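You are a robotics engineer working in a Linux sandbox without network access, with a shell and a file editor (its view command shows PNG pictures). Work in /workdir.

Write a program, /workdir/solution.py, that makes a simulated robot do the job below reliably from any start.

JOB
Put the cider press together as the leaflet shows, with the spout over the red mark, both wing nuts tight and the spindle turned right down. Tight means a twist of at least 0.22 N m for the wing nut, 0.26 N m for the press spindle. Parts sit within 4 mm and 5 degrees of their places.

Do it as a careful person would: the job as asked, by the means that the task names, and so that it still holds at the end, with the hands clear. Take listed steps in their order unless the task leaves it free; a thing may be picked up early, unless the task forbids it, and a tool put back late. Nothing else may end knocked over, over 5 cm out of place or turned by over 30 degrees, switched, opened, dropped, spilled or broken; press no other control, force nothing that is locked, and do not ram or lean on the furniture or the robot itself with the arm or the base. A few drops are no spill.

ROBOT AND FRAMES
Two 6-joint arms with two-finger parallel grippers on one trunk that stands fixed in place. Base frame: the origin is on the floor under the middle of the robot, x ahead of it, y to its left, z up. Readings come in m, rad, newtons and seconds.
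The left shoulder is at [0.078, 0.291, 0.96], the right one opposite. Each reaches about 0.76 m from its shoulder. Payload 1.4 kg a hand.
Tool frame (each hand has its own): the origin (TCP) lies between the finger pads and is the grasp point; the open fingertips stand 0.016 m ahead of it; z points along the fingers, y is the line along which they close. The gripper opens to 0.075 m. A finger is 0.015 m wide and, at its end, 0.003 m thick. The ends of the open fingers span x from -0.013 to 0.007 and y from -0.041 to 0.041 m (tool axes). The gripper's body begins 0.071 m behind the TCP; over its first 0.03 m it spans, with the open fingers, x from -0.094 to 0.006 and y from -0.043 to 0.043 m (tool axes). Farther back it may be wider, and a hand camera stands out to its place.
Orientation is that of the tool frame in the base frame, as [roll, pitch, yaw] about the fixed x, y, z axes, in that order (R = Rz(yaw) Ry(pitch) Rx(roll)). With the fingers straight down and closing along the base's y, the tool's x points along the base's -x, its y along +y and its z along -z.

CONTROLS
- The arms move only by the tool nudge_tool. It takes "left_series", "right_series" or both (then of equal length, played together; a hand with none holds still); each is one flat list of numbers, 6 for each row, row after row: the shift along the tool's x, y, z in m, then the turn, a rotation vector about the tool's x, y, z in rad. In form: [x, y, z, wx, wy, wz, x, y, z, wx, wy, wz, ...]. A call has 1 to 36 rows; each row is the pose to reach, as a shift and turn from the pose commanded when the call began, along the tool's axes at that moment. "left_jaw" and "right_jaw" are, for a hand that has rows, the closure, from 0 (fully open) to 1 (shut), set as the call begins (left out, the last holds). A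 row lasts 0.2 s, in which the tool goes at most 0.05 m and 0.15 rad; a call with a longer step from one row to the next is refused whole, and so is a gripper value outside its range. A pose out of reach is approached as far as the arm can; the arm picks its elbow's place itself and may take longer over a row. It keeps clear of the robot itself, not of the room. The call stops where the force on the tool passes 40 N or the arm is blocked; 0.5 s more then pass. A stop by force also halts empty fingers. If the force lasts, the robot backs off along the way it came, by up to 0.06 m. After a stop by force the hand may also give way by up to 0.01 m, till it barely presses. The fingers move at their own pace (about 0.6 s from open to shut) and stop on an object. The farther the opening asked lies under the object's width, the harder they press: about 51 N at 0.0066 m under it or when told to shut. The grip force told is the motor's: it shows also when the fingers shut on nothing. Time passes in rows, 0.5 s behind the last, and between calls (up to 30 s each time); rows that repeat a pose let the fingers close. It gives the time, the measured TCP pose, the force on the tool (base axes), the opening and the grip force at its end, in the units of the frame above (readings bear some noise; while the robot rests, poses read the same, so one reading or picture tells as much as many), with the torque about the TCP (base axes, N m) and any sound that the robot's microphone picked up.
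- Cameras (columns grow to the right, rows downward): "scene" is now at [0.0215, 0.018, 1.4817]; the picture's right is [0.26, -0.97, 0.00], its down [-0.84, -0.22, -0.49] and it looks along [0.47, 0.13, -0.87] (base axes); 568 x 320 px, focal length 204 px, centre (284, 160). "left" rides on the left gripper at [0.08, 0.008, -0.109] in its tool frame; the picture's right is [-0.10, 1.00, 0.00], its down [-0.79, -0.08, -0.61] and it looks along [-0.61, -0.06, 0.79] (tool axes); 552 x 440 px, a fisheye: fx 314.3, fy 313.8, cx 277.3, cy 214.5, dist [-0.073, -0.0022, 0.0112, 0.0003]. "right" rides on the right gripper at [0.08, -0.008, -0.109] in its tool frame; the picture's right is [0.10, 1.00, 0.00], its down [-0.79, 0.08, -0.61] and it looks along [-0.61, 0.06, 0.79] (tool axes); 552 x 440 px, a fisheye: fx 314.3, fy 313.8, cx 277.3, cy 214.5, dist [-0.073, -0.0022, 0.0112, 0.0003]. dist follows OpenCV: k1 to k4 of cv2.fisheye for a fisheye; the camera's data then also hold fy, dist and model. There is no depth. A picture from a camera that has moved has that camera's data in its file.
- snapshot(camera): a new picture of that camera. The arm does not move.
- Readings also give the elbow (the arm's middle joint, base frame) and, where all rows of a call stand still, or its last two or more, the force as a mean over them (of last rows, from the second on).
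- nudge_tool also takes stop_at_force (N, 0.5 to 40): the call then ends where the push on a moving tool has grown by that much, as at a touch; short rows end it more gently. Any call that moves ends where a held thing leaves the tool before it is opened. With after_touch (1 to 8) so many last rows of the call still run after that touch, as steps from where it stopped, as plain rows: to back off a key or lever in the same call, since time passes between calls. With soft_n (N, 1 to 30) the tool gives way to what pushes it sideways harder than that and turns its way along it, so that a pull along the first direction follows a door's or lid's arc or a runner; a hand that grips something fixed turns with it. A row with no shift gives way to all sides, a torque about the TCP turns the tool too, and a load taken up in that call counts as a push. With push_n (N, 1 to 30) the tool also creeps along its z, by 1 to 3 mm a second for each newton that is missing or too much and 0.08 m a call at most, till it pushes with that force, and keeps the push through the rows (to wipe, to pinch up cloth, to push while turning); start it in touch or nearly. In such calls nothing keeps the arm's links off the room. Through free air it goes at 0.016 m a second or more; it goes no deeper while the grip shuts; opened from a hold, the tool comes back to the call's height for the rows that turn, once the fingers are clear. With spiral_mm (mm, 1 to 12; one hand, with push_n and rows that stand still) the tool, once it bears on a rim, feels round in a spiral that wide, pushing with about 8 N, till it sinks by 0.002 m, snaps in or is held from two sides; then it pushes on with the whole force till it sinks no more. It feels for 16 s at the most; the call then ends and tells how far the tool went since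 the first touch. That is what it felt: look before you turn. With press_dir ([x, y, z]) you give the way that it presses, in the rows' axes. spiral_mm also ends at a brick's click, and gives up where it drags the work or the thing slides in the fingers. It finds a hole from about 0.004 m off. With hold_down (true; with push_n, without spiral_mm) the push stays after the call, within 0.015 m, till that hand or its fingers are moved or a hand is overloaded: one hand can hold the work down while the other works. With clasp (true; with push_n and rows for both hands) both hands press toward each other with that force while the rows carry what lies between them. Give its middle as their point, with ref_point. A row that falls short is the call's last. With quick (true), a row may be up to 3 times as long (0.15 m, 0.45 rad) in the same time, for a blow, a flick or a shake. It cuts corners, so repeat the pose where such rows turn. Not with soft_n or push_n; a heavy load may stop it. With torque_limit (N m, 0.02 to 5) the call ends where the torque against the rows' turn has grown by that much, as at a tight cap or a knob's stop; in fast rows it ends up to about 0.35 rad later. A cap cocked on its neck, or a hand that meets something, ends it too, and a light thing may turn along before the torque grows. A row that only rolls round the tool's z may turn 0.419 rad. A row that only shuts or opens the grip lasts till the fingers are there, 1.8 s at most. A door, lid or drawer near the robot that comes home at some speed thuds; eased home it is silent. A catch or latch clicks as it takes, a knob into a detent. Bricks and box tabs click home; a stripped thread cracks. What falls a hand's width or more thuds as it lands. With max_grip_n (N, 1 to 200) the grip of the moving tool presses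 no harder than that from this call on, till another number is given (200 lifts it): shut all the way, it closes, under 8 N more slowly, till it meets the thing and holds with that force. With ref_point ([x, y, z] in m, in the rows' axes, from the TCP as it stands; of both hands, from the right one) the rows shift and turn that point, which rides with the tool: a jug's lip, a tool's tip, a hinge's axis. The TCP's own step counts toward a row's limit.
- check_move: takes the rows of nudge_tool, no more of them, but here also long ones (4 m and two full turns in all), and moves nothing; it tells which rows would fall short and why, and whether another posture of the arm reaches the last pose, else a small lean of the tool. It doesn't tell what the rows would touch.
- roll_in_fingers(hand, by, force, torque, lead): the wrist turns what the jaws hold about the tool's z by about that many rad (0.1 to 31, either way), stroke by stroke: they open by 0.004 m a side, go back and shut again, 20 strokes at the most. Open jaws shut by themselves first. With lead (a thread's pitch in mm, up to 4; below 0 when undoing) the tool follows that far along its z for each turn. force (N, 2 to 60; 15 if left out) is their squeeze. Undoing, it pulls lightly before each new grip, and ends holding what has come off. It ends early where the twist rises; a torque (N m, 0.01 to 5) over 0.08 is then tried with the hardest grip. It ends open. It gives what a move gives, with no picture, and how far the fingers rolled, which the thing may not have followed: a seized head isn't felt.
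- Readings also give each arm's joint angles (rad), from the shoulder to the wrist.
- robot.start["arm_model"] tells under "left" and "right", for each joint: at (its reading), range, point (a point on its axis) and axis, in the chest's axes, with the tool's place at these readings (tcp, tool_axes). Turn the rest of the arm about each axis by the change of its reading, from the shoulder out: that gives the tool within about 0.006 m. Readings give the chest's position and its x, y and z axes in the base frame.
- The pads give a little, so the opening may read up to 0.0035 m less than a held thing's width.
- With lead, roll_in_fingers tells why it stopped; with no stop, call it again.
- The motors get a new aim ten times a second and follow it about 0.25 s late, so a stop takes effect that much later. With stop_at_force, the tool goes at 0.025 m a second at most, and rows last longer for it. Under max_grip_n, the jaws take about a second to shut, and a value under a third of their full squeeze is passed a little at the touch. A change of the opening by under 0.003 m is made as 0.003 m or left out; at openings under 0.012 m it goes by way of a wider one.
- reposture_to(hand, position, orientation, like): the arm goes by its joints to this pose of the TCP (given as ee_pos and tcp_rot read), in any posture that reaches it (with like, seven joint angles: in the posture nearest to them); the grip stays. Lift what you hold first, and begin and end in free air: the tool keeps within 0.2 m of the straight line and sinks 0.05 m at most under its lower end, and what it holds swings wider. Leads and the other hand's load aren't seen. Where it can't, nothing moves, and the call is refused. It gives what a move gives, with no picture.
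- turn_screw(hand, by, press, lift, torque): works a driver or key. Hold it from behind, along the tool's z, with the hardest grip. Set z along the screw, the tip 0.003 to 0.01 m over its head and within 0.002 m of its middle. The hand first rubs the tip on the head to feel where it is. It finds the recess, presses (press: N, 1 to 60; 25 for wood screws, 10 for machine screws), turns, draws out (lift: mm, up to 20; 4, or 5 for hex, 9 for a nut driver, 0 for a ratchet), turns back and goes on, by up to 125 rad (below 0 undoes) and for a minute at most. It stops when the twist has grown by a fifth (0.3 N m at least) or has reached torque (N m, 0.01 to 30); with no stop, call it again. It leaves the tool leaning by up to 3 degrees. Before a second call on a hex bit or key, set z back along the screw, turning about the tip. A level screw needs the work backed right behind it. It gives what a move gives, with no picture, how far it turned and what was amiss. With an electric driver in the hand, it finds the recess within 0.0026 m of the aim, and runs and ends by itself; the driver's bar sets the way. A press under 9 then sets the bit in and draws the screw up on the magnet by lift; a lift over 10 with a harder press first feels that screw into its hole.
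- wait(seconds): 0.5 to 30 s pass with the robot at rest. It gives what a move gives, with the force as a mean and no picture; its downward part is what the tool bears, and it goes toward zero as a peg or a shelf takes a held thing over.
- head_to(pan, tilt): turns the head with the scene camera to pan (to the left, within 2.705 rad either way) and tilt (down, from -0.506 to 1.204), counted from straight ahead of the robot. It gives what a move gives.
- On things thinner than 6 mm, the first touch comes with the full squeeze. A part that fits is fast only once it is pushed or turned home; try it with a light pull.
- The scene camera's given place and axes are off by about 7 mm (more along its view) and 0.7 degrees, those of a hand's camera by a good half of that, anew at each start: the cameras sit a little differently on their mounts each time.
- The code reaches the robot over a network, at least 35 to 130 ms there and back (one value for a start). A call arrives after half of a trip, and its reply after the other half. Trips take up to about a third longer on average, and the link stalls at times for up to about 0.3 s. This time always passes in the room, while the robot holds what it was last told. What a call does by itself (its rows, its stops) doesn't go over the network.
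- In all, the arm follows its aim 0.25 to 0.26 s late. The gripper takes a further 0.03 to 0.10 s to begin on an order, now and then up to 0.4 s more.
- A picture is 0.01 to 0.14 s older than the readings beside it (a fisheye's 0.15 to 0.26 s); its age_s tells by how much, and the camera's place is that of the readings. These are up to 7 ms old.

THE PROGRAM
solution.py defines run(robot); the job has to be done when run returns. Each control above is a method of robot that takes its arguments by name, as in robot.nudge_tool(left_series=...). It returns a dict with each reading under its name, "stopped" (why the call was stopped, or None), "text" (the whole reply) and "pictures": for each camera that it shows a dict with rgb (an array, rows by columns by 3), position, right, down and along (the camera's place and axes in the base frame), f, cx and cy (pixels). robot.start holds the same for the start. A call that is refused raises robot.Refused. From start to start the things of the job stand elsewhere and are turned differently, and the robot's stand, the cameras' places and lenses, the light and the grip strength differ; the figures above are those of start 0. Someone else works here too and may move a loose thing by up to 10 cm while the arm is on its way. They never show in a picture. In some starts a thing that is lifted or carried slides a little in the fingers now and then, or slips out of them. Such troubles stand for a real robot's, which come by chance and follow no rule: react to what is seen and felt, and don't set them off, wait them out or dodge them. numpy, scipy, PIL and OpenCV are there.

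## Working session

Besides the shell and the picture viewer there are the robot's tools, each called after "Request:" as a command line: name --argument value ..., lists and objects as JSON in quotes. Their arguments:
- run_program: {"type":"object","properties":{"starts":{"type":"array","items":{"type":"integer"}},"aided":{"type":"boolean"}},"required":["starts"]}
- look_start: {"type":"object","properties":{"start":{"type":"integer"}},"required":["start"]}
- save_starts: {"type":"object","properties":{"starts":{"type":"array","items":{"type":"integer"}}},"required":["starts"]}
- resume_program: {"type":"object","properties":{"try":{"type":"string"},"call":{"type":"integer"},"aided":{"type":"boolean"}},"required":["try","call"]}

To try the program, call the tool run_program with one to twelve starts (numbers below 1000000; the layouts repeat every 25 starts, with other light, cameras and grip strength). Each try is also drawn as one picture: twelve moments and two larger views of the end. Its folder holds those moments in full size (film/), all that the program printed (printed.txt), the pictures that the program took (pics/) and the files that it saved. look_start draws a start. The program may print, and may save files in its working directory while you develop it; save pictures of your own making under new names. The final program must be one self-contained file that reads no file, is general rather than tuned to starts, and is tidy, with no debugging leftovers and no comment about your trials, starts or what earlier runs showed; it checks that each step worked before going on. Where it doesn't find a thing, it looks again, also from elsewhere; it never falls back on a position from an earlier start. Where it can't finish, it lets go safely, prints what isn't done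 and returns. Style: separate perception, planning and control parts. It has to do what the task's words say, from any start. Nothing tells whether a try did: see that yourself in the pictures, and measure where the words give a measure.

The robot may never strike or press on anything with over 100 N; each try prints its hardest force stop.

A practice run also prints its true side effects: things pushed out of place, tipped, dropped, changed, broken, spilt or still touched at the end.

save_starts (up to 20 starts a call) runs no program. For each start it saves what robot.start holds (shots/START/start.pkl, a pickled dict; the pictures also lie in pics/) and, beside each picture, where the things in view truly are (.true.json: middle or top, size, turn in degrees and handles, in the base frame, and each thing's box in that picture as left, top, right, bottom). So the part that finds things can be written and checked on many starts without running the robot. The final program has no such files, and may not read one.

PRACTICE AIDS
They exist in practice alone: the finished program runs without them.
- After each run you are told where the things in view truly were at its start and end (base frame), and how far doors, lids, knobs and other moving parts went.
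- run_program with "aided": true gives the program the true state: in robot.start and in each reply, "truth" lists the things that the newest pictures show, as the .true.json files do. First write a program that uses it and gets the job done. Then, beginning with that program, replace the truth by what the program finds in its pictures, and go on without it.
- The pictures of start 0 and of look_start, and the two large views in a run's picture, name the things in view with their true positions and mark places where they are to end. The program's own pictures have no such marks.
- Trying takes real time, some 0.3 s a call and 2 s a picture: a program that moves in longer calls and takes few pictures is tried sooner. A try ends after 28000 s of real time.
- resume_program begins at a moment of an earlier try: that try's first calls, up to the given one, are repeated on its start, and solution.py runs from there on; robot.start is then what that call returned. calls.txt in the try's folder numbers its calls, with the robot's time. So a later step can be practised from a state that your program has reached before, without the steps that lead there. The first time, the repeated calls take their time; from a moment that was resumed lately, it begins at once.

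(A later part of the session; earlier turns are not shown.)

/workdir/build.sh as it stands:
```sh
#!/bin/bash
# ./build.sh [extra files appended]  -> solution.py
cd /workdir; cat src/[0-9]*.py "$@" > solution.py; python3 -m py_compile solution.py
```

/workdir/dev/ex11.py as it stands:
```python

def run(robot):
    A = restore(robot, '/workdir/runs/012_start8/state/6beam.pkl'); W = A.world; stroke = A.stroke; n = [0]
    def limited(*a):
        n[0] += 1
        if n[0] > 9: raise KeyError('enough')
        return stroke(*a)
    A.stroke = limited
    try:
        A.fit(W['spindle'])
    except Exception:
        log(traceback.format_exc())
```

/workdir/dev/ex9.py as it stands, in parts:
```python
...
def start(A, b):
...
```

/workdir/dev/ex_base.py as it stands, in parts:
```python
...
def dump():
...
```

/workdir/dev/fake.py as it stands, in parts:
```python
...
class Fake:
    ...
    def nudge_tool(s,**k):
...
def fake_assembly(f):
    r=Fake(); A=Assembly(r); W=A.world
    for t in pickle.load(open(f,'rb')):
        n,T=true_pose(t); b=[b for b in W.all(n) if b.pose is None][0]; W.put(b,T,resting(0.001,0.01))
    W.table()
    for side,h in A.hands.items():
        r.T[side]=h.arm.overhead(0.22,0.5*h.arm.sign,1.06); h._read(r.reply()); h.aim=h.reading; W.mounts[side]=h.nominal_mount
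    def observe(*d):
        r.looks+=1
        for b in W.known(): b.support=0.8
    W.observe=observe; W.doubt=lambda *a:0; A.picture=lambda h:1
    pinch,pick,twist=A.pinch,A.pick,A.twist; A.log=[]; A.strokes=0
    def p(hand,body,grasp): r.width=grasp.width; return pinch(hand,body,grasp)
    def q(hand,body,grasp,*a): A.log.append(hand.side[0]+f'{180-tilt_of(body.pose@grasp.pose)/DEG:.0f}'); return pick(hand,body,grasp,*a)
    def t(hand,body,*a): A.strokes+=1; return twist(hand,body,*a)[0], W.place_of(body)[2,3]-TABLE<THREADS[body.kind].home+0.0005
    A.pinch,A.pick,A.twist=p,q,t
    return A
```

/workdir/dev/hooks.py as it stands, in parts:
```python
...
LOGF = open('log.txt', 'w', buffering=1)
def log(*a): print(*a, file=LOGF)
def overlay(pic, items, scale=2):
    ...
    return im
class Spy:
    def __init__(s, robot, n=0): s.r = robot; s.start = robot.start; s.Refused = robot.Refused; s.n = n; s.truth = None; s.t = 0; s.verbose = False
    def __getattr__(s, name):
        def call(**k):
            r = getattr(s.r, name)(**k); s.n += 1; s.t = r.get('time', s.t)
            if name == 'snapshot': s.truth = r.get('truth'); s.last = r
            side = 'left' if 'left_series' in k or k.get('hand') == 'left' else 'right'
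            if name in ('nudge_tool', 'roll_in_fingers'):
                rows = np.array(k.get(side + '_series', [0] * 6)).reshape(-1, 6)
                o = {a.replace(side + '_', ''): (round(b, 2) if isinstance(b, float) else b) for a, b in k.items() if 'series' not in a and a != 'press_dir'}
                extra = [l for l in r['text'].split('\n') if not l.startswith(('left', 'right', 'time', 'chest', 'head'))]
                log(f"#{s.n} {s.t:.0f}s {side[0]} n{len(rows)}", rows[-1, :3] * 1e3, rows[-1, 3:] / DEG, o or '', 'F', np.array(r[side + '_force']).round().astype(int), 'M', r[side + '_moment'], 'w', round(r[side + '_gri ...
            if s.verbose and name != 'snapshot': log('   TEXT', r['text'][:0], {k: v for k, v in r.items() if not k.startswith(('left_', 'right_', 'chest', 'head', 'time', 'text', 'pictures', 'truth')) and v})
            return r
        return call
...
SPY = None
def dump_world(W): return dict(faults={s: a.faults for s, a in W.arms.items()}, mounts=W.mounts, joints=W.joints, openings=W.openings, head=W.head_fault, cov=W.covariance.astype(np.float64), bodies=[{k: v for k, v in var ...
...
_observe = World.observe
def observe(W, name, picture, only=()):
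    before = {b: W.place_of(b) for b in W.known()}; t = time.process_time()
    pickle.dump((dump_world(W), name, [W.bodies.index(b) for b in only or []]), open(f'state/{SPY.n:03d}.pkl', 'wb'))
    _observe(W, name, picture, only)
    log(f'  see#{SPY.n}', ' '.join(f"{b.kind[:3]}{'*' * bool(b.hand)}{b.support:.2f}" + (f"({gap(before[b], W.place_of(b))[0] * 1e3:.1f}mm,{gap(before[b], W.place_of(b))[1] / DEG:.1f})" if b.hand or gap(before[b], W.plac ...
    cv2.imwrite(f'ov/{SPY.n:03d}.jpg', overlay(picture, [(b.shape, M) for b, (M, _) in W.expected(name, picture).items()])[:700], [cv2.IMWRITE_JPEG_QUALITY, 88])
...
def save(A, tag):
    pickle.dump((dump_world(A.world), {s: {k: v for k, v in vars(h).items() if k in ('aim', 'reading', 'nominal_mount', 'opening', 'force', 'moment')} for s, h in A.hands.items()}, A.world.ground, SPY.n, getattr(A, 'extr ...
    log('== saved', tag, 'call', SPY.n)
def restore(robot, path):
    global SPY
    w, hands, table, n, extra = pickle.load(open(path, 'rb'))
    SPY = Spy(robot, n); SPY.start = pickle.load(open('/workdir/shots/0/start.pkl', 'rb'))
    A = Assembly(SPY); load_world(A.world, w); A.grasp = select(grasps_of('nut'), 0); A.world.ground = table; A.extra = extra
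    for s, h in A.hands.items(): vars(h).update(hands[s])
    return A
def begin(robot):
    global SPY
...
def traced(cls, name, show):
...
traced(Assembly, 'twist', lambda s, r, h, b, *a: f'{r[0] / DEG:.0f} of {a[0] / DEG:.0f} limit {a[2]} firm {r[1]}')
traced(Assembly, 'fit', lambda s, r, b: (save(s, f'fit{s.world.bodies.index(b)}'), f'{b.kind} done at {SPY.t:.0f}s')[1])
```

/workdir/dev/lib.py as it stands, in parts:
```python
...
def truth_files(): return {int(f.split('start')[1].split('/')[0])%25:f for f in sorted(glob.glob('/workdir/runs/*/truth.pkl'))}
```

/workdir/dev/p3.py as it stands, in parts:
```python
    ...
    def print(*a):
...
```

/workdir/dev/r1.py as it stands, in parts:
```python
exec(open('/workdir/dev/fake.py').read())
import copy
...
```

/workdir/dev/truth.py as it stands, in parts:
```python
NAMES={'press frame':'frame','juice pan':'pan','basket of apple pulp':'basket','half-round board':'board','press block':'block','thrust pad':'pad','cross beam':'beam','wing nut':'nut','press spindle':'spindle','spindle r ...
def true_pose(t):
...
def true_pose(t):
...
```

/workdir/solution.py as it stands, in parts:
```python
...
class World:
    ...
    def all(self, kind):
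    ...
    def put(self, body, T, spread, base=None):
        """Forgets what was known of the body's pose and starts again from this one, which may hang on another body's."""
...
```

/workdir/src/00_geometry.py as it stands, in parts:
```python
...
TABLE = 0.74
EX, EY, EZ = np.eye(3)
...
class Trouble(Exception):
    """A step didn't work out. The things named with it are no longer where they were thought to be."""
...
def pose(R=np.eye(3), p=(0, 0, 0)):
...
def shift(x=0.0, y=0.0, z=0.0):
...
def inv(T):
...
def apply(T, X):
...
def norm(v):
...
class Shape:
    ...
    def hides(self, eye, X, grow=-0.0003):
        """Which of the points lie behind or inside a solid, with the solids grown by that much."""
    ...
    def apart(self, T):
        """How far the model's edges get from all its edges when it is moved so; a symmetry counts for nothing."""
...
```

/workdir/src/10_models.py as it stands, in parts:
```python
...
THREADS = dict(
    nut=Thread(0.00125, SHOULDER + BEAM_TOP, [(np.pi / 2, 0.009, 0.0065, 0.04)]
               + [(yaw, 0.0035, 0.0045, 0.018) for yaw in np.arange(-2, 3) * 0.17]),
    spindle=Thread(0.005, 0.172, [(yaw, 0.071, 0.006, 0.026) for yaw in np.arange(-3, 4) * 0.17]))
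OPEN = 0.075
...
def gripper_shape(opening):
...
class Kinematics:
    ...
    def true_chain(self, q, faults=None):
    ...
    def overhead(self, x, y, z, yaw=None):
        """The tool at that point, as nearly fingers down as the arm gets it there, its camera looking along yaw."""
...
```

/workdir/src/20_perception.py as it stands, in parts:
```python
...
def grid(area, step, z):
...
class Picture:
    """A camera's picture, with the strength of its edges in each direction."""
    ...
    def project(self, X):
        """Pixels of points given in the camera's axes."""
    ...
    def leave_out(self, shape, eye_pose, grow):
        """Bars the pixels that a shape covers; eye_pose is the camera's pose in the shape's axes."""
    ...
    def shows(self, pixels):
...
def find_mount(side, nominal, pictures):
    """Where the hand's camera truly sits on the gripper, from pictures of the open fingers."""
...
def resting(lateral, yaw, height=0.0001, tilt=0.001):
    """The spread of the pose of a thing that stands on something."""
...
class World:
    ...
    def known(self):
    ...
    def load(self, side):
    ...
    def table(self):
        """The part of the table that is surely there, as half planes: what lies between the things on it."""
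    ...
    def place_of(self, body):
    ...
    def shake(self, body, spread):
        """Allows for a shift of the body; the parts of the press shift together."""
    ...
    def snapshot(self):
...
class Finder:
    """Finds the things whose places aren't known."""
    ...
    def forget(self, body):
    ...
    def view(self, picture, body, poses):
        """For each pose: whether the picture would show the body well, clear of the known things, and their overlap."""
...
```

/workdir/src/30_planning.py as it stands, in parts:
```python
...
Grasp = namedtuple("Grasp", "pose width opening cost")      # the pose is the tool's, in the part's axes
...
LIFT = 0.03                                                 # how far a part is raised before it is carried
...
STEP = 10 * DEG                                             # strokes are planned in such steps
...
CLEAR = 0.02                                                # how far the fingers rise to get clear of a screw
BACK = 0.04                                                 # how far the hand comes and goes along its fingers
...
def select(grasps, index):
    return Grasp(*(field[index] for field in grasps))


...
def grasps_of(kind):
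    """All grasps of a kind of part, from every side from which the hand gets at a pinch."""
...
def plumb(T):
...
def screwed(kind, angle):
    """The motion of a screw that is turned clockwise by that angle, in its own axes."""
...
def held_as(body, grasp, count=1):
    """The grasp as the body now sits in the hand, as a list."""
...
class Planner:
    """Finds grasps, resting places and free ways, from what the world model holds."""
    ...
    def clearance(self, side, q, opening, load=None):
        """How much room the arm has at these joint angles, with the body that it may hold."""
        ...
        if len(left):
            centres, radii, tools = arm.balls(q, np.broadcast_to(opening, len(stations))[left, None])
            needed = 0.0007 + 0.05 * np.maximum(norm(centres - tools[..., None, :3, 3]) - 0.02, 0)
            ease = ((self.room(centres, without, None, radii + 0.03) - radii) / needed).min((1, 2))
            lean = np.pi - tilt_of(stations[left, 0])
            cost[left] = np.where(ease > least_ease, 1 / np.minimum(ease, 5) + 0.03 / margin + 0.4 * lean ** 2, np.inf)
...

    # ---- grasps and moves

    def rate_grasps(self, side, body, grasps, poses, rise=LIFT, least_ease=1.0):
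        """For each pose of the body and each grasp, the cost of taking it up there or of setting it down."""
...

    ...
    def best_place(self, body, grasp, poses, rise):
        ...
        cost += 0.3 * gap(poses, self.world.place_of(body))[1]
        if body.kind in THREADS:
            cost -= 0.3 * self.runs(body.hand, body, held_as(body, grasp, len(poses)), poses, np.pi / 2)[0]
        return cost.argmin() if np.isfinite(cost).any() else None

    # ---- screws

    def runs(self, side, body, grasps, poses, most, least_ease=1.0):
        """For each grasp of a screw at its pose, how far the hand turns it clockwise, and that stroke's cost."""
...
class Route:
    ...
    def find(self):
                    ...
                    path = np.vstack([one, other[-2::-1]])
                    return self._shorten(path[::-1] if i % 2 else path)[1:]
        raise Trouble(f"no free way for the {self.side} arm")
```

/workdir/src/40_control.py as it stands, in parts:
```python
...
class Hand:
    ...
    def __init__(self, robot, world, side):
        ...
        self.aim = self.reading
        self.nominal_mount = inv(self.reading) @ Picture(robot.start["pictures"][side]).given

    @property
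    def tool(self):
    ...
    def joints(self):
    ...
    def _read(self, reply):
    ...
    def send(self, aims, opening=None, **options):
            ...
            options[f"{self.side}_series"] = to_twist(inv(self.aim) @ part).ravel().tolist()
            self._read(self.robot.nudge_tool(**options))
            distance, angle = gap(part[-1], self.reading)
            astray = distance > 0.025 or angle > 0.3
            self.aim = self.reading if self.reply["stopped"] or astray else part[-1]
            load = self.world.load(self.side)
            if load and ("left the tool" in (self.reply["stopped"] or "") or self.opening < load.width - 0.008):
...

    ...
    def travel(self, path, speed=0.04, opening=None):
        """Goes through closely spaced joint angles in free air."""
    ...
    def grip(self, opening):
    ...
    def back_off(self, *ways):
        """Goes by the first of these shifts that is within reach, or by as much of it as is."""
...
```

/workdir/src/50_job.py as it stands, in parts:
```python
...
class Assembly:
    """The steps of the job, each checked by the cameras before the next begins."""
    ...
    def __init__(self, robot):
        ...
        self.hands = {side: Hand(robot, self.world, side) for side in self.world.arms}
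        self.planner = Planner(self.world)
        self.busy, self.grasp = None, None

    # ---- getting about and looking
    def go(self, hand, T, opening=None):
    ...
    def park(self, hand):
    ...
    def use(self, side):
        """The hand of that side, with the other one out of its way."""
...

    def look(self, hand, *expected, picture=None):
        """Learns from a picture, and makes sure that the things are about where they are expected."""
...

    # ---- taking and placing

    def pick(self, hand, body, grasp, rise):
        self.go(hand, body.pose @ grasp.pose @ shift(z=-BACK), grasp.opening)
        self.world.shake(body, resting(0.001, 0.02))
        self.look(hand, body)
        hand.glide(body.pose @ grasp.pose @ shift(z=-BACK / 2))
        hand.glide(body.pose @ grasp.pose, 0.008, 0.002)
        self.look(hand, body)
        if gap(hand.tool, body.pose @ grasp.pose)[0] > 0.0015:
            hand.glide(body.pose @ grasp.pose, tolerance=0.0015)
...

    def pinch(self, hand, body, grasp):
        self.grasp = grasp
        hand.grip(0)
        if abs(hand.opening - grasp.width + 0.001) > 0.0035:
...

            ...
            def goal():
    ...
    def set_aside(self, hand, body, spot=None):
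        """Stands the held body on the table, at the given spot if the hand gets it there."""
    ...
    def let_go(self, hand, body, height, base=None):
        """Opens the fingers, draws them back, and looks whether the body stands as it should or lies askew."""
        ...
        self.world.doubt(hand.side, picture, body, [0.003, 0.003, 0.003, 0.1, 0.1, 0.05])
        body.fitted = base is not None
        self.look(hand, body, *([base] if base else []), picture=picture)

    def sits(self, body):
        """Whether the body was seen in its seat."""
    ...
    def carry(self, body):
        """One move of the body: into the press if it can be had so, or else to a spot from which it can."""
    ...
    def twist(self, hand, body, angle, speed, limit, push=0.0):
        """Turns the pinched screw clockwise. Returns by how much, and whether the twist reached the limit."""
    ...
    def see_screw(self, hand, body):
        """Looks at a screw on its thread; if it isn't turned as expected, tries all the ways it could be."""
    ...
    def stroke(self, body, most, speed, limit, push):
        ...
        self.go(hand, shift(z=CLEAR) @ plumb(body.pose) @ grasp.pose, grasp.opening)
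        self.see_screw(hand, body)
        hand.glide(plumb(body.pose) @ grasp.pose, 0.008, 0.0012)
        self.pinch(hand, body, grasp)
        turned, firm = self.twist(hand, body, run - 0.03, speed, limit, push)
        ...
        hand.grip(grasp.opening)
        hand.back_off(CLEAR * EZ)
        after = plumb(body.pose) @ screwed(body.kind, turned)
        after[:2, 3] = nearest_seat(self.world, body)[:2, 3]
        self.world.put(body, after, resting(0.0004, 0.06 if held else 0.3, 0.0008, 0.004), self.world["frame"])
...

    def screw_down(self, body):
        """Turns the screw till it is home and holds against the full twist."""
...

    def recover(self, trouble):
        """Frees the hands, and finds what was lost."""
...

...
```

```bash
cd /workdir
python3 - <<'E'
p='src/30_planning.py'; s=open(p).read()
s=s.replace('''    # ---- grasps and moves
''','''    # ---- views

    def sight(self, field, cameras, X, hidden=False):
        """How well a hand's camera, with that field of view, sees each point from each of the poses."""
        local = apply(inv(cameras), X)
        steep = np.maximum(cameras[:, 2, 3:] - X[:, 2], 0) / norm(local)
        quality = field.shows(field.project(local)) * np.minimum(0.33 / norm(local), 1) ** 2 * steep
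        for row, camera in zip(quality, cameras) if hidden else ():
            for body in self.world.known():
                if body.sure:
                    back, open_to_view = inv(self.world.place_of(body)), np.flatnonzero(row)
                    row[open_to_view] *= ~body.shape.hides(apply(back, camera[:3, 3]), apply(back, X[open_to_view]))
        return quality

    def viewpoint(self, side, field, X, weights, taken, lowest):
        """The tool pose from which the points are seen best, away from the camera places taken so far, and its worth."""
        arm = self.world.arms[side]
        q = self.rng.uniform([-1.1, -0.6, 0.5, -0.8, 0.9, -1.9], [1.5, 1.1, 2.5, 1.4, 2.2, 1.9], (4000, 6))
        tools = arm.true_chain(q)[-1]
        cameras = tools @ self.world.mounts[side]
        good = (tools[:, 2, 3] > lowest) & (tools[:, 2, 3] < 1.12) & (cameras[:, 2, 2] < -0.3) & (tools[:, 0, 3] > 0.2)
        for place in taken:
            good &= norm(cameras[:, :3, 3] - place) > 0.1
        good = np.flatnonzero(good)
        good = good[self.clearance(side, q[good], OPEN) > 0.018]
        good = good[np.argsort(-self.sight(field, cameras[good], X) @ weights)[:25]]
        worth = self.sight(field, cameras[good], X, hidden=True) @ weights
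        return (worth.max(), side, tools[good[worth.argmax()]]) if len(good) else (-1, side, None)

    # ---- grasps and moves
''')
open(p,'w').write(s)

p='src/40_control.py'; s=open(p).read()
s=s.replace('''        self.nominal_mount = inv(self.reading) @ Picture(robot.start["pictures"][side]).given
''','''        self.field = Picture(robot.start["pictures"][side])     # later marks what the camera sees past the open fingers
        self.nominal_mount = inv(self.reading) @ self.field.given
''')
s=s.replace('''            self._read(self.robot.nudge_tool(**options))
''','''            try:
                self._read(self.robot.nudge_tool(**options))
            except self.robot.Refused as refusal:
                raise Trouble(f"a move was refused: {refusal}") from None
''')
s+='''
    def learn_mount(self, pictures):
        mount = self.world.mounts[self.side] = find_mount(self.side, self.nominal_mount, [self.field] + pictures)
        self.field.leave_out(gripper_shape(OPEN), mount, 0.0015)
        self.field.usable = cv2.erode(self.field.usable.astype(np.uint8), np.ones((35, 35))) > 0
'''
open(p,'w').write(s)

p='src/50_job.py'; s=open(p).read()
s=s.replace('''        self.planner = Planner(self.world)
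        self.busy, self.grasp = None, None
''','''        self.finder, self.planner = Finder(self.world), Planner(self.world)
        self.busy, self.grasp = None, None
''')
s=s.replace('''    # ---- taking and placing
''','''    # ---- finding the things

    def get_ready(self):
        """Takes both hands out of the head camera's view, and finds the tall things with it."""
        for hand in self.hands.values():
            x, y, z = hand.tool[:3, 3]
            hand.travel(np.linspace(hand.joints, hand.arm.joints(hand.arm.overhead(x, y, max(z, 1.04)))[0], 20), opening=OPEN)
        for hand in self.hands.values():
            first = hand.look()
            self.park(hand)
            hand.learn_mount([first, hand.look()])
        for pan, tilt in ((0.15, 1.0), (0.0, 0.9), (0.35, 1.15), (-0.15, 1.1)):
            self.robot.head_to(pan=pan, tilt=tilt)
            self.robot.wait(seconds=0.5)
            self.finder.search("scene", Picture(self.robot.snapshot(camera="scene")["pictures"]["scene"]))
            if self.world["frame"].pose is not None and self.world["leaflet"].pose is not None:
                return
        raise Trouble("the frame and the leaflet aren't both to be seen")

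    def survey(self, around, reach, first=()):
        """Looks from one place after another, first with the hands named, until each thing is found from two places."""
        spots = grid(WORKPLACE, 0.03, TABLE + 0.015).reshape(-1, 3)
        hope, taken = 0.02 + np.exp(-(norm(spots[:, :2] - around[:2]) / reach) ** 2), []
        for count in range(24):
            unsure = [body for body in self.world.bodies if not body.sure]
            if count >= len(first) and not unsure:
                return
            sides = first[count:count + 1] or list(self.hands)
            aims = {body: (not body.sure) + 0.05 * bool(first[count:]) for body in self.world.known()[:-1]}
            if first[count:] and first[count] not in first[:count]:
                aims[self.world["frame"]] = 10
            X = np.vstack([spots] + [apply(body.pose, body.shape.marks) for body in aims])
            weights = np.concatenate([hope / hope.sum() * sum(body.pose is None for body in unsure)]
                                     + [np.full(len(body.shape.marks), aim / len(body.shape.marks)) for body, aim in aims.items()])
            worth, side, T = max(self.planner.viewpoint(side, self.hands[side].field, X, weights * (1 + 0.4 * (side == self.busy)),
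                                                        taken, 1.0 if first[count:] else 0.88) for side in sides)
            if T is None:
                break
            hand = self.use(side)
            self.go(hand, T, OPEN)
            picture = self.picture(hand)
            self.finder.search(side, picture)
            taken.append(picture.pose[:3, 3])
            hope *= 1 - 0.9 * self.planner.sight(hand.field, picture.pose[None], spots, hidden=True)[0]
        raise Trouble("not found: " + ", ".join(body.kind for body in self.world.bodies if not body.sure))

    # ---- taking and placing
''')
a=s.index('    def recover(self')
s=s[:a]+'''    def free_hands(self):
        """Puts down what a hand holds, or else draws the hand away from what it was at."""
        hand = self.hands[self.busy]
        if self.world.load(hand.side):
            self.set_aside(hand, self.world.load(hand.side))
        elif self.grasp:
            hand.grip(self.grasp.opening)
            hand.back_off(-BACK * hand.tool[:3, 2], LIFT * EZ)
        self.grasp = None

    def recover(self):
        """Frees the hands, and finds what is lost."""
        self.free_hands()
        lost = [body for body in self.world.known() if not body.sure]
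        if lost:
            around = lost[0].pose[:3, 3]
            for body in lost:
                self.finder.forget(body)
            self.survey(around, 0.12)
        elif not all(body.sure for body in self.world.bodies):
            self.survey(np.array([0.4, 0.1]), 0.5)

    def fit(self, body):
        for _ in range(10):
            try:
                self.recover()
                if not self.sits(body):
                    self.carry(body)
                if self.sits(body):
                    return self.screw_down(body) if body.kind in THREADS else None
            except Trouble as trouble:
                print(f"Trying again: {trouble}.")
                for lost in trouble.lost:
                    lost.sure = False
        raise Trouble(f"the {body.kind} didn't get into its place")

    def withdraw(self):
        for step in [self.free_hands] + [functools.partial(self.park, hand) for hand in self.hands.values()]:
            try:
                step()
            except Trouble as trouble:
                print(f"While withdrawing: {trouble}.")

    def build(self):
        steps = [body for kind in ("pan", "basket", "board", "block", "pad", "beam", "nut", "spindle")
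                 for body in self.world.all(kind)]
        try:
            self.get_ready()
            self.survey(np.array([0.42, 0.05]), 0.4, ["right"] * 3 + ["left"] * 3)
            self.world.table()
            while steps:
                self.fit(steps[0])
                steps.pop(0)
            print("The press is put together, and both nuts and the spindle are tight.")
        except Trouble as trouble:
            print(f"Giving up: {trouble}. Not done: {', '.join(body.kind for body in steps)}.")
        self.withdraw()


def run(robot):
    Assembly(robot).build()
'''
s=s.replace("self.busy, self.grasp = None, None",'self.busy, self.grasp = "left", None')
s=s.replace('''        body.fitted = base is not None
''','''        body.fitted, self.grasp = base is not None, None
''')
s=s.replace('''        hand.back_off(CLEAR * EZ)
''','''        hand.back_off(CLEAR * EZ)
        self.grasp = None
''')
s=s.replace('''        self.go(hand, body.pose @ grasp.pose @ shift(z=-BACK), grasp.opening)
        self.world.shake(body, resting(0.001, 0.02))
        self.look(hand, body)
''','''        self.go(hand, body.pose @ grasp.pose @ shift(z=-BACK), grasp.opening)
        self.world.shake(body, resting(0.001, 0.02))
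        self.look(hand, body)
        if self.planner.rate_grasps(hand.side, body, select(grasp, None), body.pose[None], rise, 0.3)[0, 0] == np.inf:
            raise Trouble(f"the {body.kind} calls for another grasp")
        self.grasp = grasp
''')
s=s.replace('''        self.see_screw(hand, body)
        hand.glide''','''        self.see_screw(hand, body)
        self.grasp = grasp
        hand.glide''')
s=s.replace('''    def pinch(self, hand, body, grasp):
        self.grasp = grasp
''','''    def pinch(self, hand, body, grasp):
''')
s=s.replace('''        if body.kind in THREADS:
            run = self.planner.runs(hand.side, body, held_as(body, self.grasp), plumb(self.world.place_of(body)), np.pi)[0][0]
            if run > STEP:
                self.twist(hand, body, run, 0.025, self.SNUG, 0.002)
        self.let_go(hand, body, goal()[2, 3], frame)''','''        rest = goal()
        if body.kind in THREADS:
            run = self.planner.runs(hand.side, body, held_as(body, self.grasp), plumb(self.world.place_of(body)), np.pi)[0][0]
            if run > STEP:
                rest = rest @ screwed(body.kind, self.twist(hand, body, run, 0.025, self.SNUG, 0.002)[0])
        self.let_go(hand, body, rest[2, 3], frame)''')
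open(p,'w').write(s)
p='src/00_geometry.py'; s=open(p).read()
s=s.replace('''        return self
''','''        self.marks = points[[f(points[:, axis]) for axis in range(3) for f in (np.argmin, np.argmax)]]
        return self
''')
open(p,'w').write(s)
p='src/30_planning.py'; s=open(p).read()
s=s.replace("return Grasp(*(field[index] for field in grasps))","return Grasp(*(np.asarray(field)[index] for field in grasps))")
open(p,'w').write(s)

s=open('dev/hooks.py').read()
s=s.replace('''def observe(W, name, picture, only=()):
''','''def observe(W, name, picture, doubted=(), only=None):
    if only: return _observe(W, name, picture, doubted, only)
    only = doubted
''')
s=s.replace("def log(*a): print(*a, file=LOGF)","_print = print\ndef log(*a): _print(*a, file=LOGF)\ndef print(*a):\n    log('PRINT', *a)\n    if not str(a[0]).startswith('Trying'): _print(str(a[0])[:150])\nT0 = time.time()")
s=s.replace("f'{b.kind} done at {SPY.t:.0f}s')[1])","f'{b.kind} done at {SPY.t:.0f}s real {time.time() - T0:.0f} cpu {time.process_time():.0f}')[1])")
s=s.replace("'opening', 'force', 'moment')}","'opening', 'force', 'moment', 'field')}")
s=s.replace("pickle.dump((dump_world(A.world), {s: {k: v for","pickle.dump((dump_world(A.world), {s: {k: v.usable if k == 'field' else v for")
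s=s.replace("    for s, h in A.hands.items(): vars(h).update(hands[s])\n","    for s, h in A.hands.items():\n        h.field.usable = hands[s].pop('field', h.field.usable); vars(h).update(hands[s])\n")
s=s.replace("A.grasp = select(grasps_of('nut'), 0); ","")
s+='''def codes(W): return ''.join('.' if b.pose is None else b.kind[0].upper() if b.sure else b.kind[0] for b in W.bodies[:-1])
traced(Finder, 'search', lambda s, r, n, p: f'#{SPY.n} {n} {codes(s.world)} {(p.pose[:3, 3] * 100).round().astype(int)}')
traced(Assembly, 'survey', lambda s, r, *a: (save(s, f'survey{SPY.n}'), f'done at {SPY.t:.0f}s real {time.time() - T0:.0f} cpu {time.process_time():.0f}')[1])
'''
open('dev/hooks.py','w').write(s)
open('dev/full.py','w').write('''

def run(robot):
    try: begin(robot).build()
    except Exception: log(traceback.format_exc()); print(traceback.format_exc()[-150:])
''')
open('dev/ex12.py','w').write('''

def run(robot):
    A = begin(robot)
    A.fit = lambda b: 0
    try: A.build()
    except Exception: log(traceback.format_exc()); print(traceback.format_exc()[-150:])
''')
s=open('dev/fake.py').read()
s=s.replace("W.put(b,T,resting(0.001,0.01))\n    W.table()","W.put(b,T,resting(0.001,0.01)); b.sure=True\n    W.table()")
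open('dev/fake.py','w').write(s)
E
cat > dev/d8.py <<'E'
"""viewpoint planner offline"""
exec(open('/workdir/dev/fake.py').read())
A=fake_assembly(truth_files()[2]); W=A.world; true={b:b.pose for b in W.bodies}
for h in A.hands.values(): h.learn_mount([])
for b in W.bodies[2:-1]: b.pose=None; b.sure=False
def pic(h):
    p=h.field; p.pose=h.tool@W.mounts[h.side]; return p
A.picture=pic
def search(side,p):
    for b in W.bodies:
        if not b.sure and A.finder.view(p,b,true[b][None])[0][0]: b.sure=b.pose is not None; b.pose=true[b]
    print(side,p.pose[:3,3].round(2),p.pose[:3,2].round(2),''.join('.' if b.pose is None else b.kind[0].upper() if b.sure else b.kind[0] for b in W.bodies[:-1]),round(time.time()-t,1),round(A.robot.t))
A.finder.search=search; t=time.time()
A.survey(np.array([0.42, 0.05]), 0.4, ["right"] * 3 + ["left"] * 3)
E
python3 dev/d8.py
```

```text
right [ 0.35 -0.08  1.21] [ 0.06  0.24 -0.97] FL.bbr...s..n 0.3 7
right [ 0.62 -0.17  1.11] [-0.17  0.67 -0.72] FL.bBR...S.nn 0.5 9
right [ 0.35 -0.24  1.12] [ 0.59  0.37 -0.72] FL.bBR.bbSpNN 0.7 13
left [0.46 0.32 1.2 ] [ 0.04  0.14 -0.99] FL.BBR.bBSpNN 1.0 20
left [ 0.34 -0.1   1.09] [ 0.67 -0.41 -0.62] FL.BBRbBBSPNN 1.6 24
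left [ 0.23 -0.17  1.17] [ 0.61 -0.39 -0.69] FL.BBRBBBSPNN 1.8 26
left [0.31 0.34 1.03] [ 0.44 -0.38 -0.82] FLpBBRBBBSPNN 2.3 30
left [0.43 0.31 1.01] [-0.28  0.45 -0.84] FLPBBRBBBSPNN 3.0 37
```

```bash
cd /workdir && sed -i 's/\[1.5, 1.1, 2.5, 1.4, 2.2, 1.9\]/[1.0, 1.1, 2.5, 1.4, 2.2, 1.9]/' src/30_planning.py && python3 - <<'E'
s=open('dev/hooks.py').read()
s=s.replace("s.truth = r.get('truth'); s.last = r","s.truth = r.get('truth'); s.last = r; SEEN.update({(t['name'], tuple(np.round(t['centre'], 2))): t for t in s.truth or [] if t['name'] in NAMES})")
s=s.replace("class Spy:","SEEN = {}\nclass Spy:")
open('dev/hooks.py','w').write(s)
open('dev/ex12.py','w').write('''

def run(robot):
    A = begin(robot); W = A.world
    A.fit = lambda b: 0
    try: A.build()
    except Exception: log(traceback.format_exc()); print(traceback.format_exc()[-150:])
    pickle.dump(list(SEEN.values()), open('truth.pkl', 'wb')); tr = [true_pose(t) for t in SEEN.values()]
    log('ERR', *[round(1e3 * min([b.shape.apart(inv(T) @ b.pose) for k, T in tr if k == b.kind] or [-1])) for b in W.known()[:-1]])
''')
E
./build.sh dev/hooks.py dev/ex12.py; (for i in $(seq 40); do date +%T; top -bn1 | head -12 | tail -10 | cut -c1-80; sleep 30; done > /tmp/top.txt 2>&1 &)
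```

```text
(no output)
```

Request:
run_program --starts '[67,68,71,72,73,53,55,52,63,70]' --aided true

```text
start 67: the program ran to its end; ended at 106 s after 25 calls; force stops 0; side effects: none; picture: runs/020_start67/film.png
truly, at the start (base frame, m): press frame middle [0.47, 0.136, 0.844], turned -91.0 degrees; juice pan middle [0.441, 0.454, 0.752], turned -139.0 degrees; basket of apple pulp middle [0.731, 0.381, 0.785], turned -85.0 degrees; half-round board middle [0.302, 0.08, 0.756], turned 83.0 degrees; half-round board middle [0.32, -0.118, 0.756], turned -178.0 degrees; press block middle [0.635, -0.207, 0.751], turned -63.0 degrees; thrust pad middle [0.608, -0.129, 0.751], turned 23.0 degrees; cross beam middle [0.485, -0.033, 0.749], turned 0.0 degrees; wing nut middle [0.522, -0.275, 0.75], turned 178.0 degrees; wing nut middle [0.343, -0.205, 0.75], turned -42.0 degrees; press spindle middle [0.445, -0.11, 0.751], turned 176.0 degrees
truly, at the end (base frame, m): press frame middle [0.47, 0.136, 0.844], turned -91.0 degrees; juice pan middle [0.441, 0.454, 0.752], turned -139.0 degrees; basket of apple pulp middle [0.731, 0.381, 0.785], turned -85.0 degrees; half-round board middle [0.302, 0.08, 0.756], turned 83.0 degrees; half-round board middle [0.32, -0.118, 0.756], turned -178.0 degrees; press block middle [0.635, -0.207, 0.751], turned -63.0 degrees; thrust pad middle [0.608, -0.129, 0.751], turned 23.0 degrees; cross beam middle [0.485, -0.033, 0.749], turned 0.0 degrees; wing nut middle [0.522, -0.275, 0.75], turned 178.0 degrees; wing nut middle [0.343, -0.205, 0.75], turned -42.0 degrees; press spindle middle [0.445, -0.11, 0.751], turned 176.0 degrees
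The press is put together, and both nuts and the spindle are tight.

start 68: the program ran to its end; ended at 238 s after 64 calls; force stops 0; side effects: none; picture: runs/020_start68/film.png
truly, at the start (base frame, m): press frame middle [0.467, 0.029, 0.844], turned -90.0 degrees; juice pan middle [0.393, 0.326, 0.752], turned -157.0 degrees; basket of apple pulp middle [0.617, 0.292, 0.785], turned -36.0 degrees; half-round board middle [0.311, -0.084, 0.756], turned -98.0 degrees; half-round board middle [0.533, -0.383, 0.756], turned 165.0 degrees; press block middle [0.631, -0.302, 0.751], turned 6.0 degrees; thrust pad middle [0.491, -0.259, 0.751], turned -68.0 degrees; cross beam middle [0.497, -0.16, 0.749], turned -4.0 degrees; wing nut middle [0.343, -0.355, 0.75], turned 144.0 degrees; wing nut middle [0.436, -0.223, 0.75], turned 58.0 degrees; press spindle middle [0.625, 0.062, 0.751], turned 142.0 degrees
truly, at the end (base frame, m): press frame middle [0.467, 0.029, 0.844], turned -90.0 degrees; juice pan middle [0.393, 0.326, 0.752], turned -157.0 degrees; basket of apple pulp middle [0.617, 0.292, 0.785], turned -36.0 degrees; half-round board middle [0.311, -0.084, 0.756], turned -98.0 degrees; half-round board middle [0.533, -0.383, 0.756], turned 165.0 degrees; press block middle [0.631, -0.302, 0.751], turned 6.0 degrees; thrust pad middle [0.491, -0.259, 0.751], turned -68.0 degrees; cross beam middle [0.497, -0.16, 0.749], turned -4.0 degrees; wing nut middle [0.343, -0.355, 0.75], turned 144.0 degrees; wing nut middle [0.436, -0.223, 0.75], turned 58.0 degrees; press spindle middle [0.625, 0.062, 0.751], turned 142.0 degrees
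Giving up: not found: nut. Not done: pan, basket, board, board, block, pad, beam, nut, nut, spindle.

start 71: the program ran to its end; ended at 110 s after 28 calls; force stops 0; side effects: none; picture: runs/020_start71/film.png
truly, at the start (base frame, m): press frame middle [0.461, 0.074, 0.844], turned -91.0 degrees; juice pan middle [0.411, 0.329, 0.752], turned -84.0 degrees; basket of apple pulp middle [0.655, 0.267, 0.785], turned -54.0 degrees; half-round board middle [0.427, -0.296, 0.756], turned -134.0 degrees; half-round board middle [0.581, -0.238, 0.756], turned -25.0 degrees; press block middle [0.56, -0.386, 0.751], turned -97.0 degrees; thrust pad middle [0.332, -0.106, 0.751], turned 51.0 degrees; cross beam middle [0.531, -0.137, 0.749], turned 6.0 degrees; wing nut middle [0.323, -0.317, 0.75], turned -24.0 degrees; wing nut middle [0.502, -0.316, 0.75], turned 89.0 degrees; press spindle middle [0.62, 0.094, 0.751], turned 146.0 degrees; spindle rest middle [0.6, 0.012, 0.757], turned -95.0 degrees
truly, at the end (base frame, m): press frame middle [0.461, 0.074, 0.844], turned -91.0 degrees; juice pan middle [0.411, 0.329, 0.752], turned -84.0 degrees; basket of apple pulp middle [0.655, 0.267, 0.785], turned -54.0 degrees; half-round board middle [0.427, -0.296, 0.756], turned -134.0 degrees; half-round board middle [0.581, -0.238, 0.756], turned -25.0 degrees; press block middle [0.56, -0.386, 0.751], turned -97.0 degrees; thrust pad middle [0.332, -0.106, 0.751], turned 51.0 degrees; cross beam middle [0.531, -0.137, 0.749], turned 6.0 degrees; wing nut middle [0.323, -0.317, 0.75], turned -24.0 degrees; wing nut middle [0.502, -0.316, 0.75], turned 89.0 degrees; press spindle middle [0.62, 0.094, 0.751], turned 146.0 degrees
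The press is put together, and both nuts and the spindle are tight.

start 72: the program ran to its end; ended at 142 s after 32 calls; force stops 0; side effects: none; picture: runs/020_start72/film.png
truly, at the start (base frame, m): press frame middle [0.46, 0.16, 0.844], turned -91.0 degrees; juice pan middle [0.438, 0.423, 0.752], turned -82.0 degrees; basket of apple pulp middle [0.645, 0.261, 0.785], turned 30.0 degrees; half-round board middle [0.583, -0.309, 0.756], turned -56.0 degrees; half-round board middle [0.635, -0.163, 0.756], turned 1.0 degrees; press block middle [0.299, 0.034, 0.751], turned -67.0 degrees; thrust pad middle [0.336, -0.348, 0.751], turned -118.0 degrees; cross beam middle [0.471, -0.062, 0.749], turned 12.0 degrees; wing nut middle [0.374, -0.213, 0.75], turned -161.0 degrees; wing nut middle [0.379, -0.16, 0.75], turned -123.0 degrees; press spindle middle [0.641, 0.122, 0.751], turned 99.0 degrees; spindle rest middle [0.635, 0.067, 0.757], turned -79.0 degrees
truly, at the end (base frame, m): press frame middle [0.46, 0.16, 0.844], turned -91.0 degrees; juice pan middle [0.438, 0.423, 0.752], turned -82.0 degrees; basket of apple pulp middle [0.645, 0.261, 0.785], turned 30.0 degrees; half-round board middle [0.583, -0.309, 0.756], turned -56.0 degrees; half-round board middle [0.635, -0.163, 0.756], turned 1.0 degrees; press block middle [0.299, 0.034, 0.751], turned -67.0 degrees; thrust pad middle [0.336, -0.348, 0.751], turned -118.0 degrees; cross beam middle [0.471, -0.062, 0.749], turned 12.0 degrees; wing nut middle [0.374, -0.213, 0.75], turned -161.0 degrees; wing nut middle [0.379, -0.16, 0.75], turned -123.0 degrees; press spindle middle [0.641, 0.122, 0.751], turned 99.0 degrees
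The press is put together, and both nuts and the spindle are tight.

start 73: the program ran to its end; ended at 109 s after 25 calls; force stops 0; side effects: none; picture: runs/020_start73/film.png
truly, at the start (base frame, m): press frame middle [0.463, 0.13, 0.844], turned -93.0 degrees; juice pan middle [0.407, 0.439, 0.752], turned -127.0 degrees; basket of apple pulp middle [0.712, 0.209, 0.785], turned 134.0 degrees; half-round board middle [0.382, -0.114, 0.756], turned -3.0 degrees; half-round board middle [0.316, 0.242, 0.756], turned -114.0 degrees; press block middle [0.641, -0.26, 0.751], turned 169.0 degrees; thrust pad middle [0.405, -0.19, 0.751], turned 41.0 degrees; cross beam middle [0.409, -0.05, 0.749], turned 0.0 degrees; wing nut middle [0.571, -0.206, 0.75], turned -82.0 degrees; wing nut middle [0.541, -0.317, 0.75], turned 131.0 degrees; press spindle middle [0.624, -0.07, 0.751], turned -124.0 degrees; spindle rest middle [0.608, 0.065, 0.757], turned -90.0 degrees
truly, at the end (base frame, m): press frame middle [0.463, 0.13, 0.844], turned -93.0 degrees; juice pan middle [0.407, 0.439, 0.752], turned -127.0 degrees; basket of apple pulp middle [0.712, 0.209, 0.785], turned 134.0 degrees; half-round board middle [0.382, -0.114, 0.756], turned -3.0 degrees; half-round board middle [0.316, 0.242, 0.756], turned -114.0 degrees; press block middle [0.641, -0.26, 0.751], turned 169.0 degrees; thrust pad middle [0.405, -0.19, 0.751], turned 41.0 degrees; cross beam middle [0.409, -0.05, 0.749], turned 0.0 degrees; wing nut middle [0.571, -0.206, 0.75], turned -82.0 degrees; wing nut middle [0.541, -0.317, 0.75], turned 131.0 degrees; press spindle middle [0.624, -0.07, 0.751], turned -124.0 degrees
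The press is put together, and both nuts and the spindle are tight.

start 53: the program ran to its end; ended at 98 s after 24 calls; force stops 0; side effects: none; picture: runs/020_start53/film.png
truly, at the start (base frame, m): press frame middle [0.404, 0.216, 0.844], turned 85.0 degrees; juice pan middle [0.445, 0.586, 0.752], turned 155.0 degrees; basket of apple pulp middle [0.61, 0.364, 0.785], turned -138.0 degrees; half-round board middle [0.376, -0.088, 0.756], turned 162.0 degrees; half-round board middle [0.532, -0.127, 0.756], turned -85.0 degrees; press block middle [0.622, -0.12, 0.751], turned -3.0 degrees; thrust pad middle [0.296, -0.203, 0.751], turned -98.0 degrees; cross beam middle [0.372, -0.002, 0.749], turned -2.0 degrees; wing nut middle [0.289, -0.071, 0.75], turned -58.0 degrees; wing nut middle [0.384, -0.188, 0.75], turned -177.0 degrees; press spindle middle [0.626, 0.11, 0.751], turned 176.0 degrees
truly, at the end (base frame, m): press frame middle [0.404, 0.216, 0.844], turned 85.0 degrees; juice pan middle [0.445, 0.586, 0.752], turned 155.0 degrees; basket of apple pulp middle [0.61, 0.364, 0.785], turned -138.0 degrees; half-round board middle [0.376, -0.088, 0.756], turned 162.0 degrees; half-round board middle [0.532, -0.127, 0.756], turned -85.0 degrees; press block middle [0.622, -0.12, 0.751], turned -3.0 degrees; thrust pad middle [0.296, -0.203, 0.751], turned -98.0 degrees; cross beam middle [0.372, -0.002, 0.749], turned -2.0 degrees; wing nut middle [0.289, -0.071, 0.75], turned -58.0 degrees; wing nut middle [0.384, -0.188, 0.75], turned -177.0 degrees; press spindle middle [0.626, 0.11, 0.751], turned 176.0 degrees
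The press is put together, and both nuts and the spindle are tight.

start 55: the program ran to its end; ended at 84 s after 25 calls; force stops 0; side effects: none; picture: runs/020_start55/film.png
truly, at the start (base frame, m): press frame middle [0.4, 0.097, 0.844], turned -4.0 degrees; juice pan middle [0.389, 0.39, 0.752], turned -133.0 degrees; basket of apple pulp middle [0.645, 0.229, 0.785], turned -106.0 degrees; half-round board middle [0.603, -0.206, 0.756], turned 119.0 degrees; half-round board middle [0.505, -0.185, 0.756], turned -105.0 degrees; press block middle [0.316, -0.142, 0.751], turned -51.0 degrees; thrust pad middle [0.345, -0.052, 0.751], turned 50.0 degrees; cross beam middle [0.515, -0.076, 0.749], turned -2.0 degrees; wing nut middle [0.418, -0.215, 0.75], turned -144.0 degrees; wing nut middle [0.357, -0.287, 0.75], turned -158.0 degrees; press spindle middle [0.631, 0.084, 0.751], turned 63.0 degrees
truly, at the end (base frame, m): press frame middle [0.4, 0.097, 0.844], turned -4.0 degrees; juice pan middle [0.389, 0.39, 0.752], turned -133.0 degrees; basket of apple pulp middle [0.645, 0.229, 0.785], turned -106.0 degrees; half-round board middle [0.603, -0.206, 0.756], turned 119.0 degrees; half-round board middle [0.505, -0.185, 0.756], turned -105.0 degrees; press block middle [0.316, -0.142, 0.751], turned -51.0 degrees; thrust pad middle [0.345, -0.052, 0.751], turned 50.0 degrees; cross beam middle [0.515, -0.076, 0.749], turned -2.0 degrees; wing nut middle [0.418, -0.215, 0.75], turned -144.0 degrees; wing nut middle [0.357, -0.287, 0.75], turned -158.0 degrees; press spindle middle [0.631, 0.084, 0.751], turned 63.0 degrees
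The press is put together, and both nuts and the spindle are tight.

start 52: the program ran to its end; ended at 127 s after 28 calls; force stops 0; side effects: none; picture: runs/020_start52/film.png
truly, at the start (base frame, m): press frame middle [0.491, 0.094, 0.844], turned -89.0 degrees; juice pan middle [0.496, 0.402, 0.752], turned 65.0 degrees; basket of apple pulp middle [0.707, 0.341, 0.785], turned 64.0 degrees; half-round board middle [0.576, -0.415, 0.756], turned -162.0 degrees; half-round board middle [0.637, -0.27, 0.756], turned -81.0 degrees; press block middle [0.345, -0.016, 0.751], turned -20.0 degrees; thrust pad middle [0.341, -0.187, 0.751], turned -163.0 degrees; cross beam middle [0.52, -0.111, 0.749], turned 8.0 degrees; wing nut middle [0.345, -0.119, 0.75], turned 148.0 degrees; wing nut middle [0.402, -0.205, 0.75], turned 152.0 degrees; press spindle middle [0.699, 0.064, 0.751], turned 45.0 degrees; spindle rest middle [0.658, 0.017, 0.757], turned -89.0 degrees
truly, at the end (base frame, m): press frame middle [0.491, 0.094, 0.844], turned -89.0 degrees; juice pan middle [0.496, 0.402, 0.752], turned 65.0 degrees; basket of apple pulp middle [0.707, 0.341, 0.785], turned 64.0 degrees; half-round board middle [0.576, -0.415, 0.756], turned -162.0 degrees; half-round board middle [0.637, -0.27, 0.756], turned -81.0 degrees; press block middle [0.345, -0.016, 0.751], turned -20.0 degrees; thrust pad middle [0.341, -0.187, 0.751], turned -163.0 degrees; cross beam middle [0.52, -0.111, 0.749], turned 8.0 degrees; wing nut middle [0.345, -0.119, 0.75], turned 148.0 degrees; wing nut middle [0.402, -0.205, 0.75], turned 152.0 degrees; press spindle middle [0.699, 0.064, 0.751], turned 45.0 degrees; padded jacket on a hanger middle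 [-0.231, -0.599, 1.097], turned 178.0 degrees
The press is put together, and both nuts and the spindle are tight.

start 63: the program ran to its end; ended at 135 s after 37 calls; force stops 0; side effects: none; picture: runs/020_start63/film.png
truly, at the start (base frame, m): press frame middle [0.307, 0.105, 0.844], turned 3.0 degrees; juice pan middle [0.277, 0.397, 0.752], turned 78.0 degrees; basket of apple pulp middle [0.66, 0.355, 0.785], turned 2.0 degrees; half-round board middle [0.251, -0.206, 0.756], turned 138.0 degrees; half-round board middle [0.363, -0.149, 0.756], turned 87.0 degrees; press block middle [0.21, -0.094, 0.751], turned 163.0 degrees; thrust pad middle [0.526, -0.192, 0.751], turned 175.0 degrees; cross beam middle [0.385, -0.033, 0.749], turned 0.0 degrees; wing nut middle [0.309, -0.309, 0.75], turned -100.0 degrees; wing nut middle [0.405, -0.293, 0.75], turned -20.0 degrees; press spindle middle [0.461, -0.116, 0.751], turned -108.0 degrees; spindle rest middle [0.508, 0.065, 0.757], turned -90.0 degrees; leaflet middle [0.675, -0.125, 0.873], turned -86.0 degrees
truly, at the end (base frame, m): press frame middle [0.307, 0.105, 0.844], turned 3.0 degrees; juice pan middle [0.277, 0.397, 0.752], turned 78.0 degrees; basket of apple pulp middle [0.66, 0.355, 0.785], turned 2.0 degrees; half-round board middle [0.251, -0.206, 0.756], turned 138.0 degrees; half-round board middle [0.363, -0.149, 0.756], turned 87.0 degrees; press block middle [0.21, -0.094, 0.751], turned 163.0 degrees; thrust pad middle [0.526, -0.192, 0.751], turned 175.0 degrees; cross beam middle [0.385, -0.033, 0.749], turned 0.0 degrees; wing nut middle [0.309, -0.309, 0.75], turned -100.0 degrees; wing nut middle [0.405, -0.293, 0.75], turned -20.0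 degrees; press spindle middle [0.461, -0.116, 0.751], turned -108.0 degrees
The press is put together, and both nuts and the spindle are tight.

start 70: the program ran to its end; ended at 106 s after 29 calls; force stops 0; side effects: none; picture: runs/020_start70/film.png
truly, at the start (base frame, m): press frame middle [0.355, 0.245, 0.844], turned -90.0 degrees; juice pan middle [0.396, 0.541, 0.752], turned -30.0 degrees; basket of apple pulp middle [0.61, 0.366, 0.785], turned -35.0 degrees; half-round board middle [0.457, -0.047, 0.756], turned -44.0 degrees; half-round board middle [0.431, -0.162, 0.756], turned 103.0 degrees; press block middle [0.322, 0.02, 0.751], turned 35.0 degrees; thrust pad middle [0.281, -0.069, 0.751], turned -18.0 degrees; cross beam middle [0.211, 0.139, 0.749], turned 100.0 degrees; wing nut middle [0.19, -0.069, 0.75], turned 50.0 degrees; wing nut middle [0.339, -0.083, 0.75], turned -112.0 degrees; press spindle middle [0.513, 0.174, 0.751], turned -109.0 degrees; spindle rest middle [0.513, 0.108, 0.757], turned -105.0 degrees
truly, at the end (base frame, m): press frame middle [0.355, 0.245, 0.844], turned -90.0 degrees; juice pan middle [0.396, 0.541, 0.752], turned -30.0 degrees; basket of apple pulp middle [0.61, 0.366, 0.785], turned -35.0 degrees; half-round board middle [0.457, -0.047, 0.756], turned -44.0 degrees; half-round board middle [0.431, -0.162, 0.756], turned 103.0 degrees; press block middle [0.322, 0.02, 0.751], turned 35.0 degrees; thrust pad middle [0.281, -0.069, 0.751], turned -18.0 degrees; cross beam middle [0.211, 0.139, 0.749], turned 100.0 degrees; wing nut middle [0.19, -0.069, 0.75], turned 50.0 degrees; wing nut middle [0.339, -0.083, 0.75], turned -112.0 degrees; press spindle middle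 [0.513, 0.174, 0.751], turned -109.0 degrees
The press is put together, and both nuts and the spindle are tight.
```

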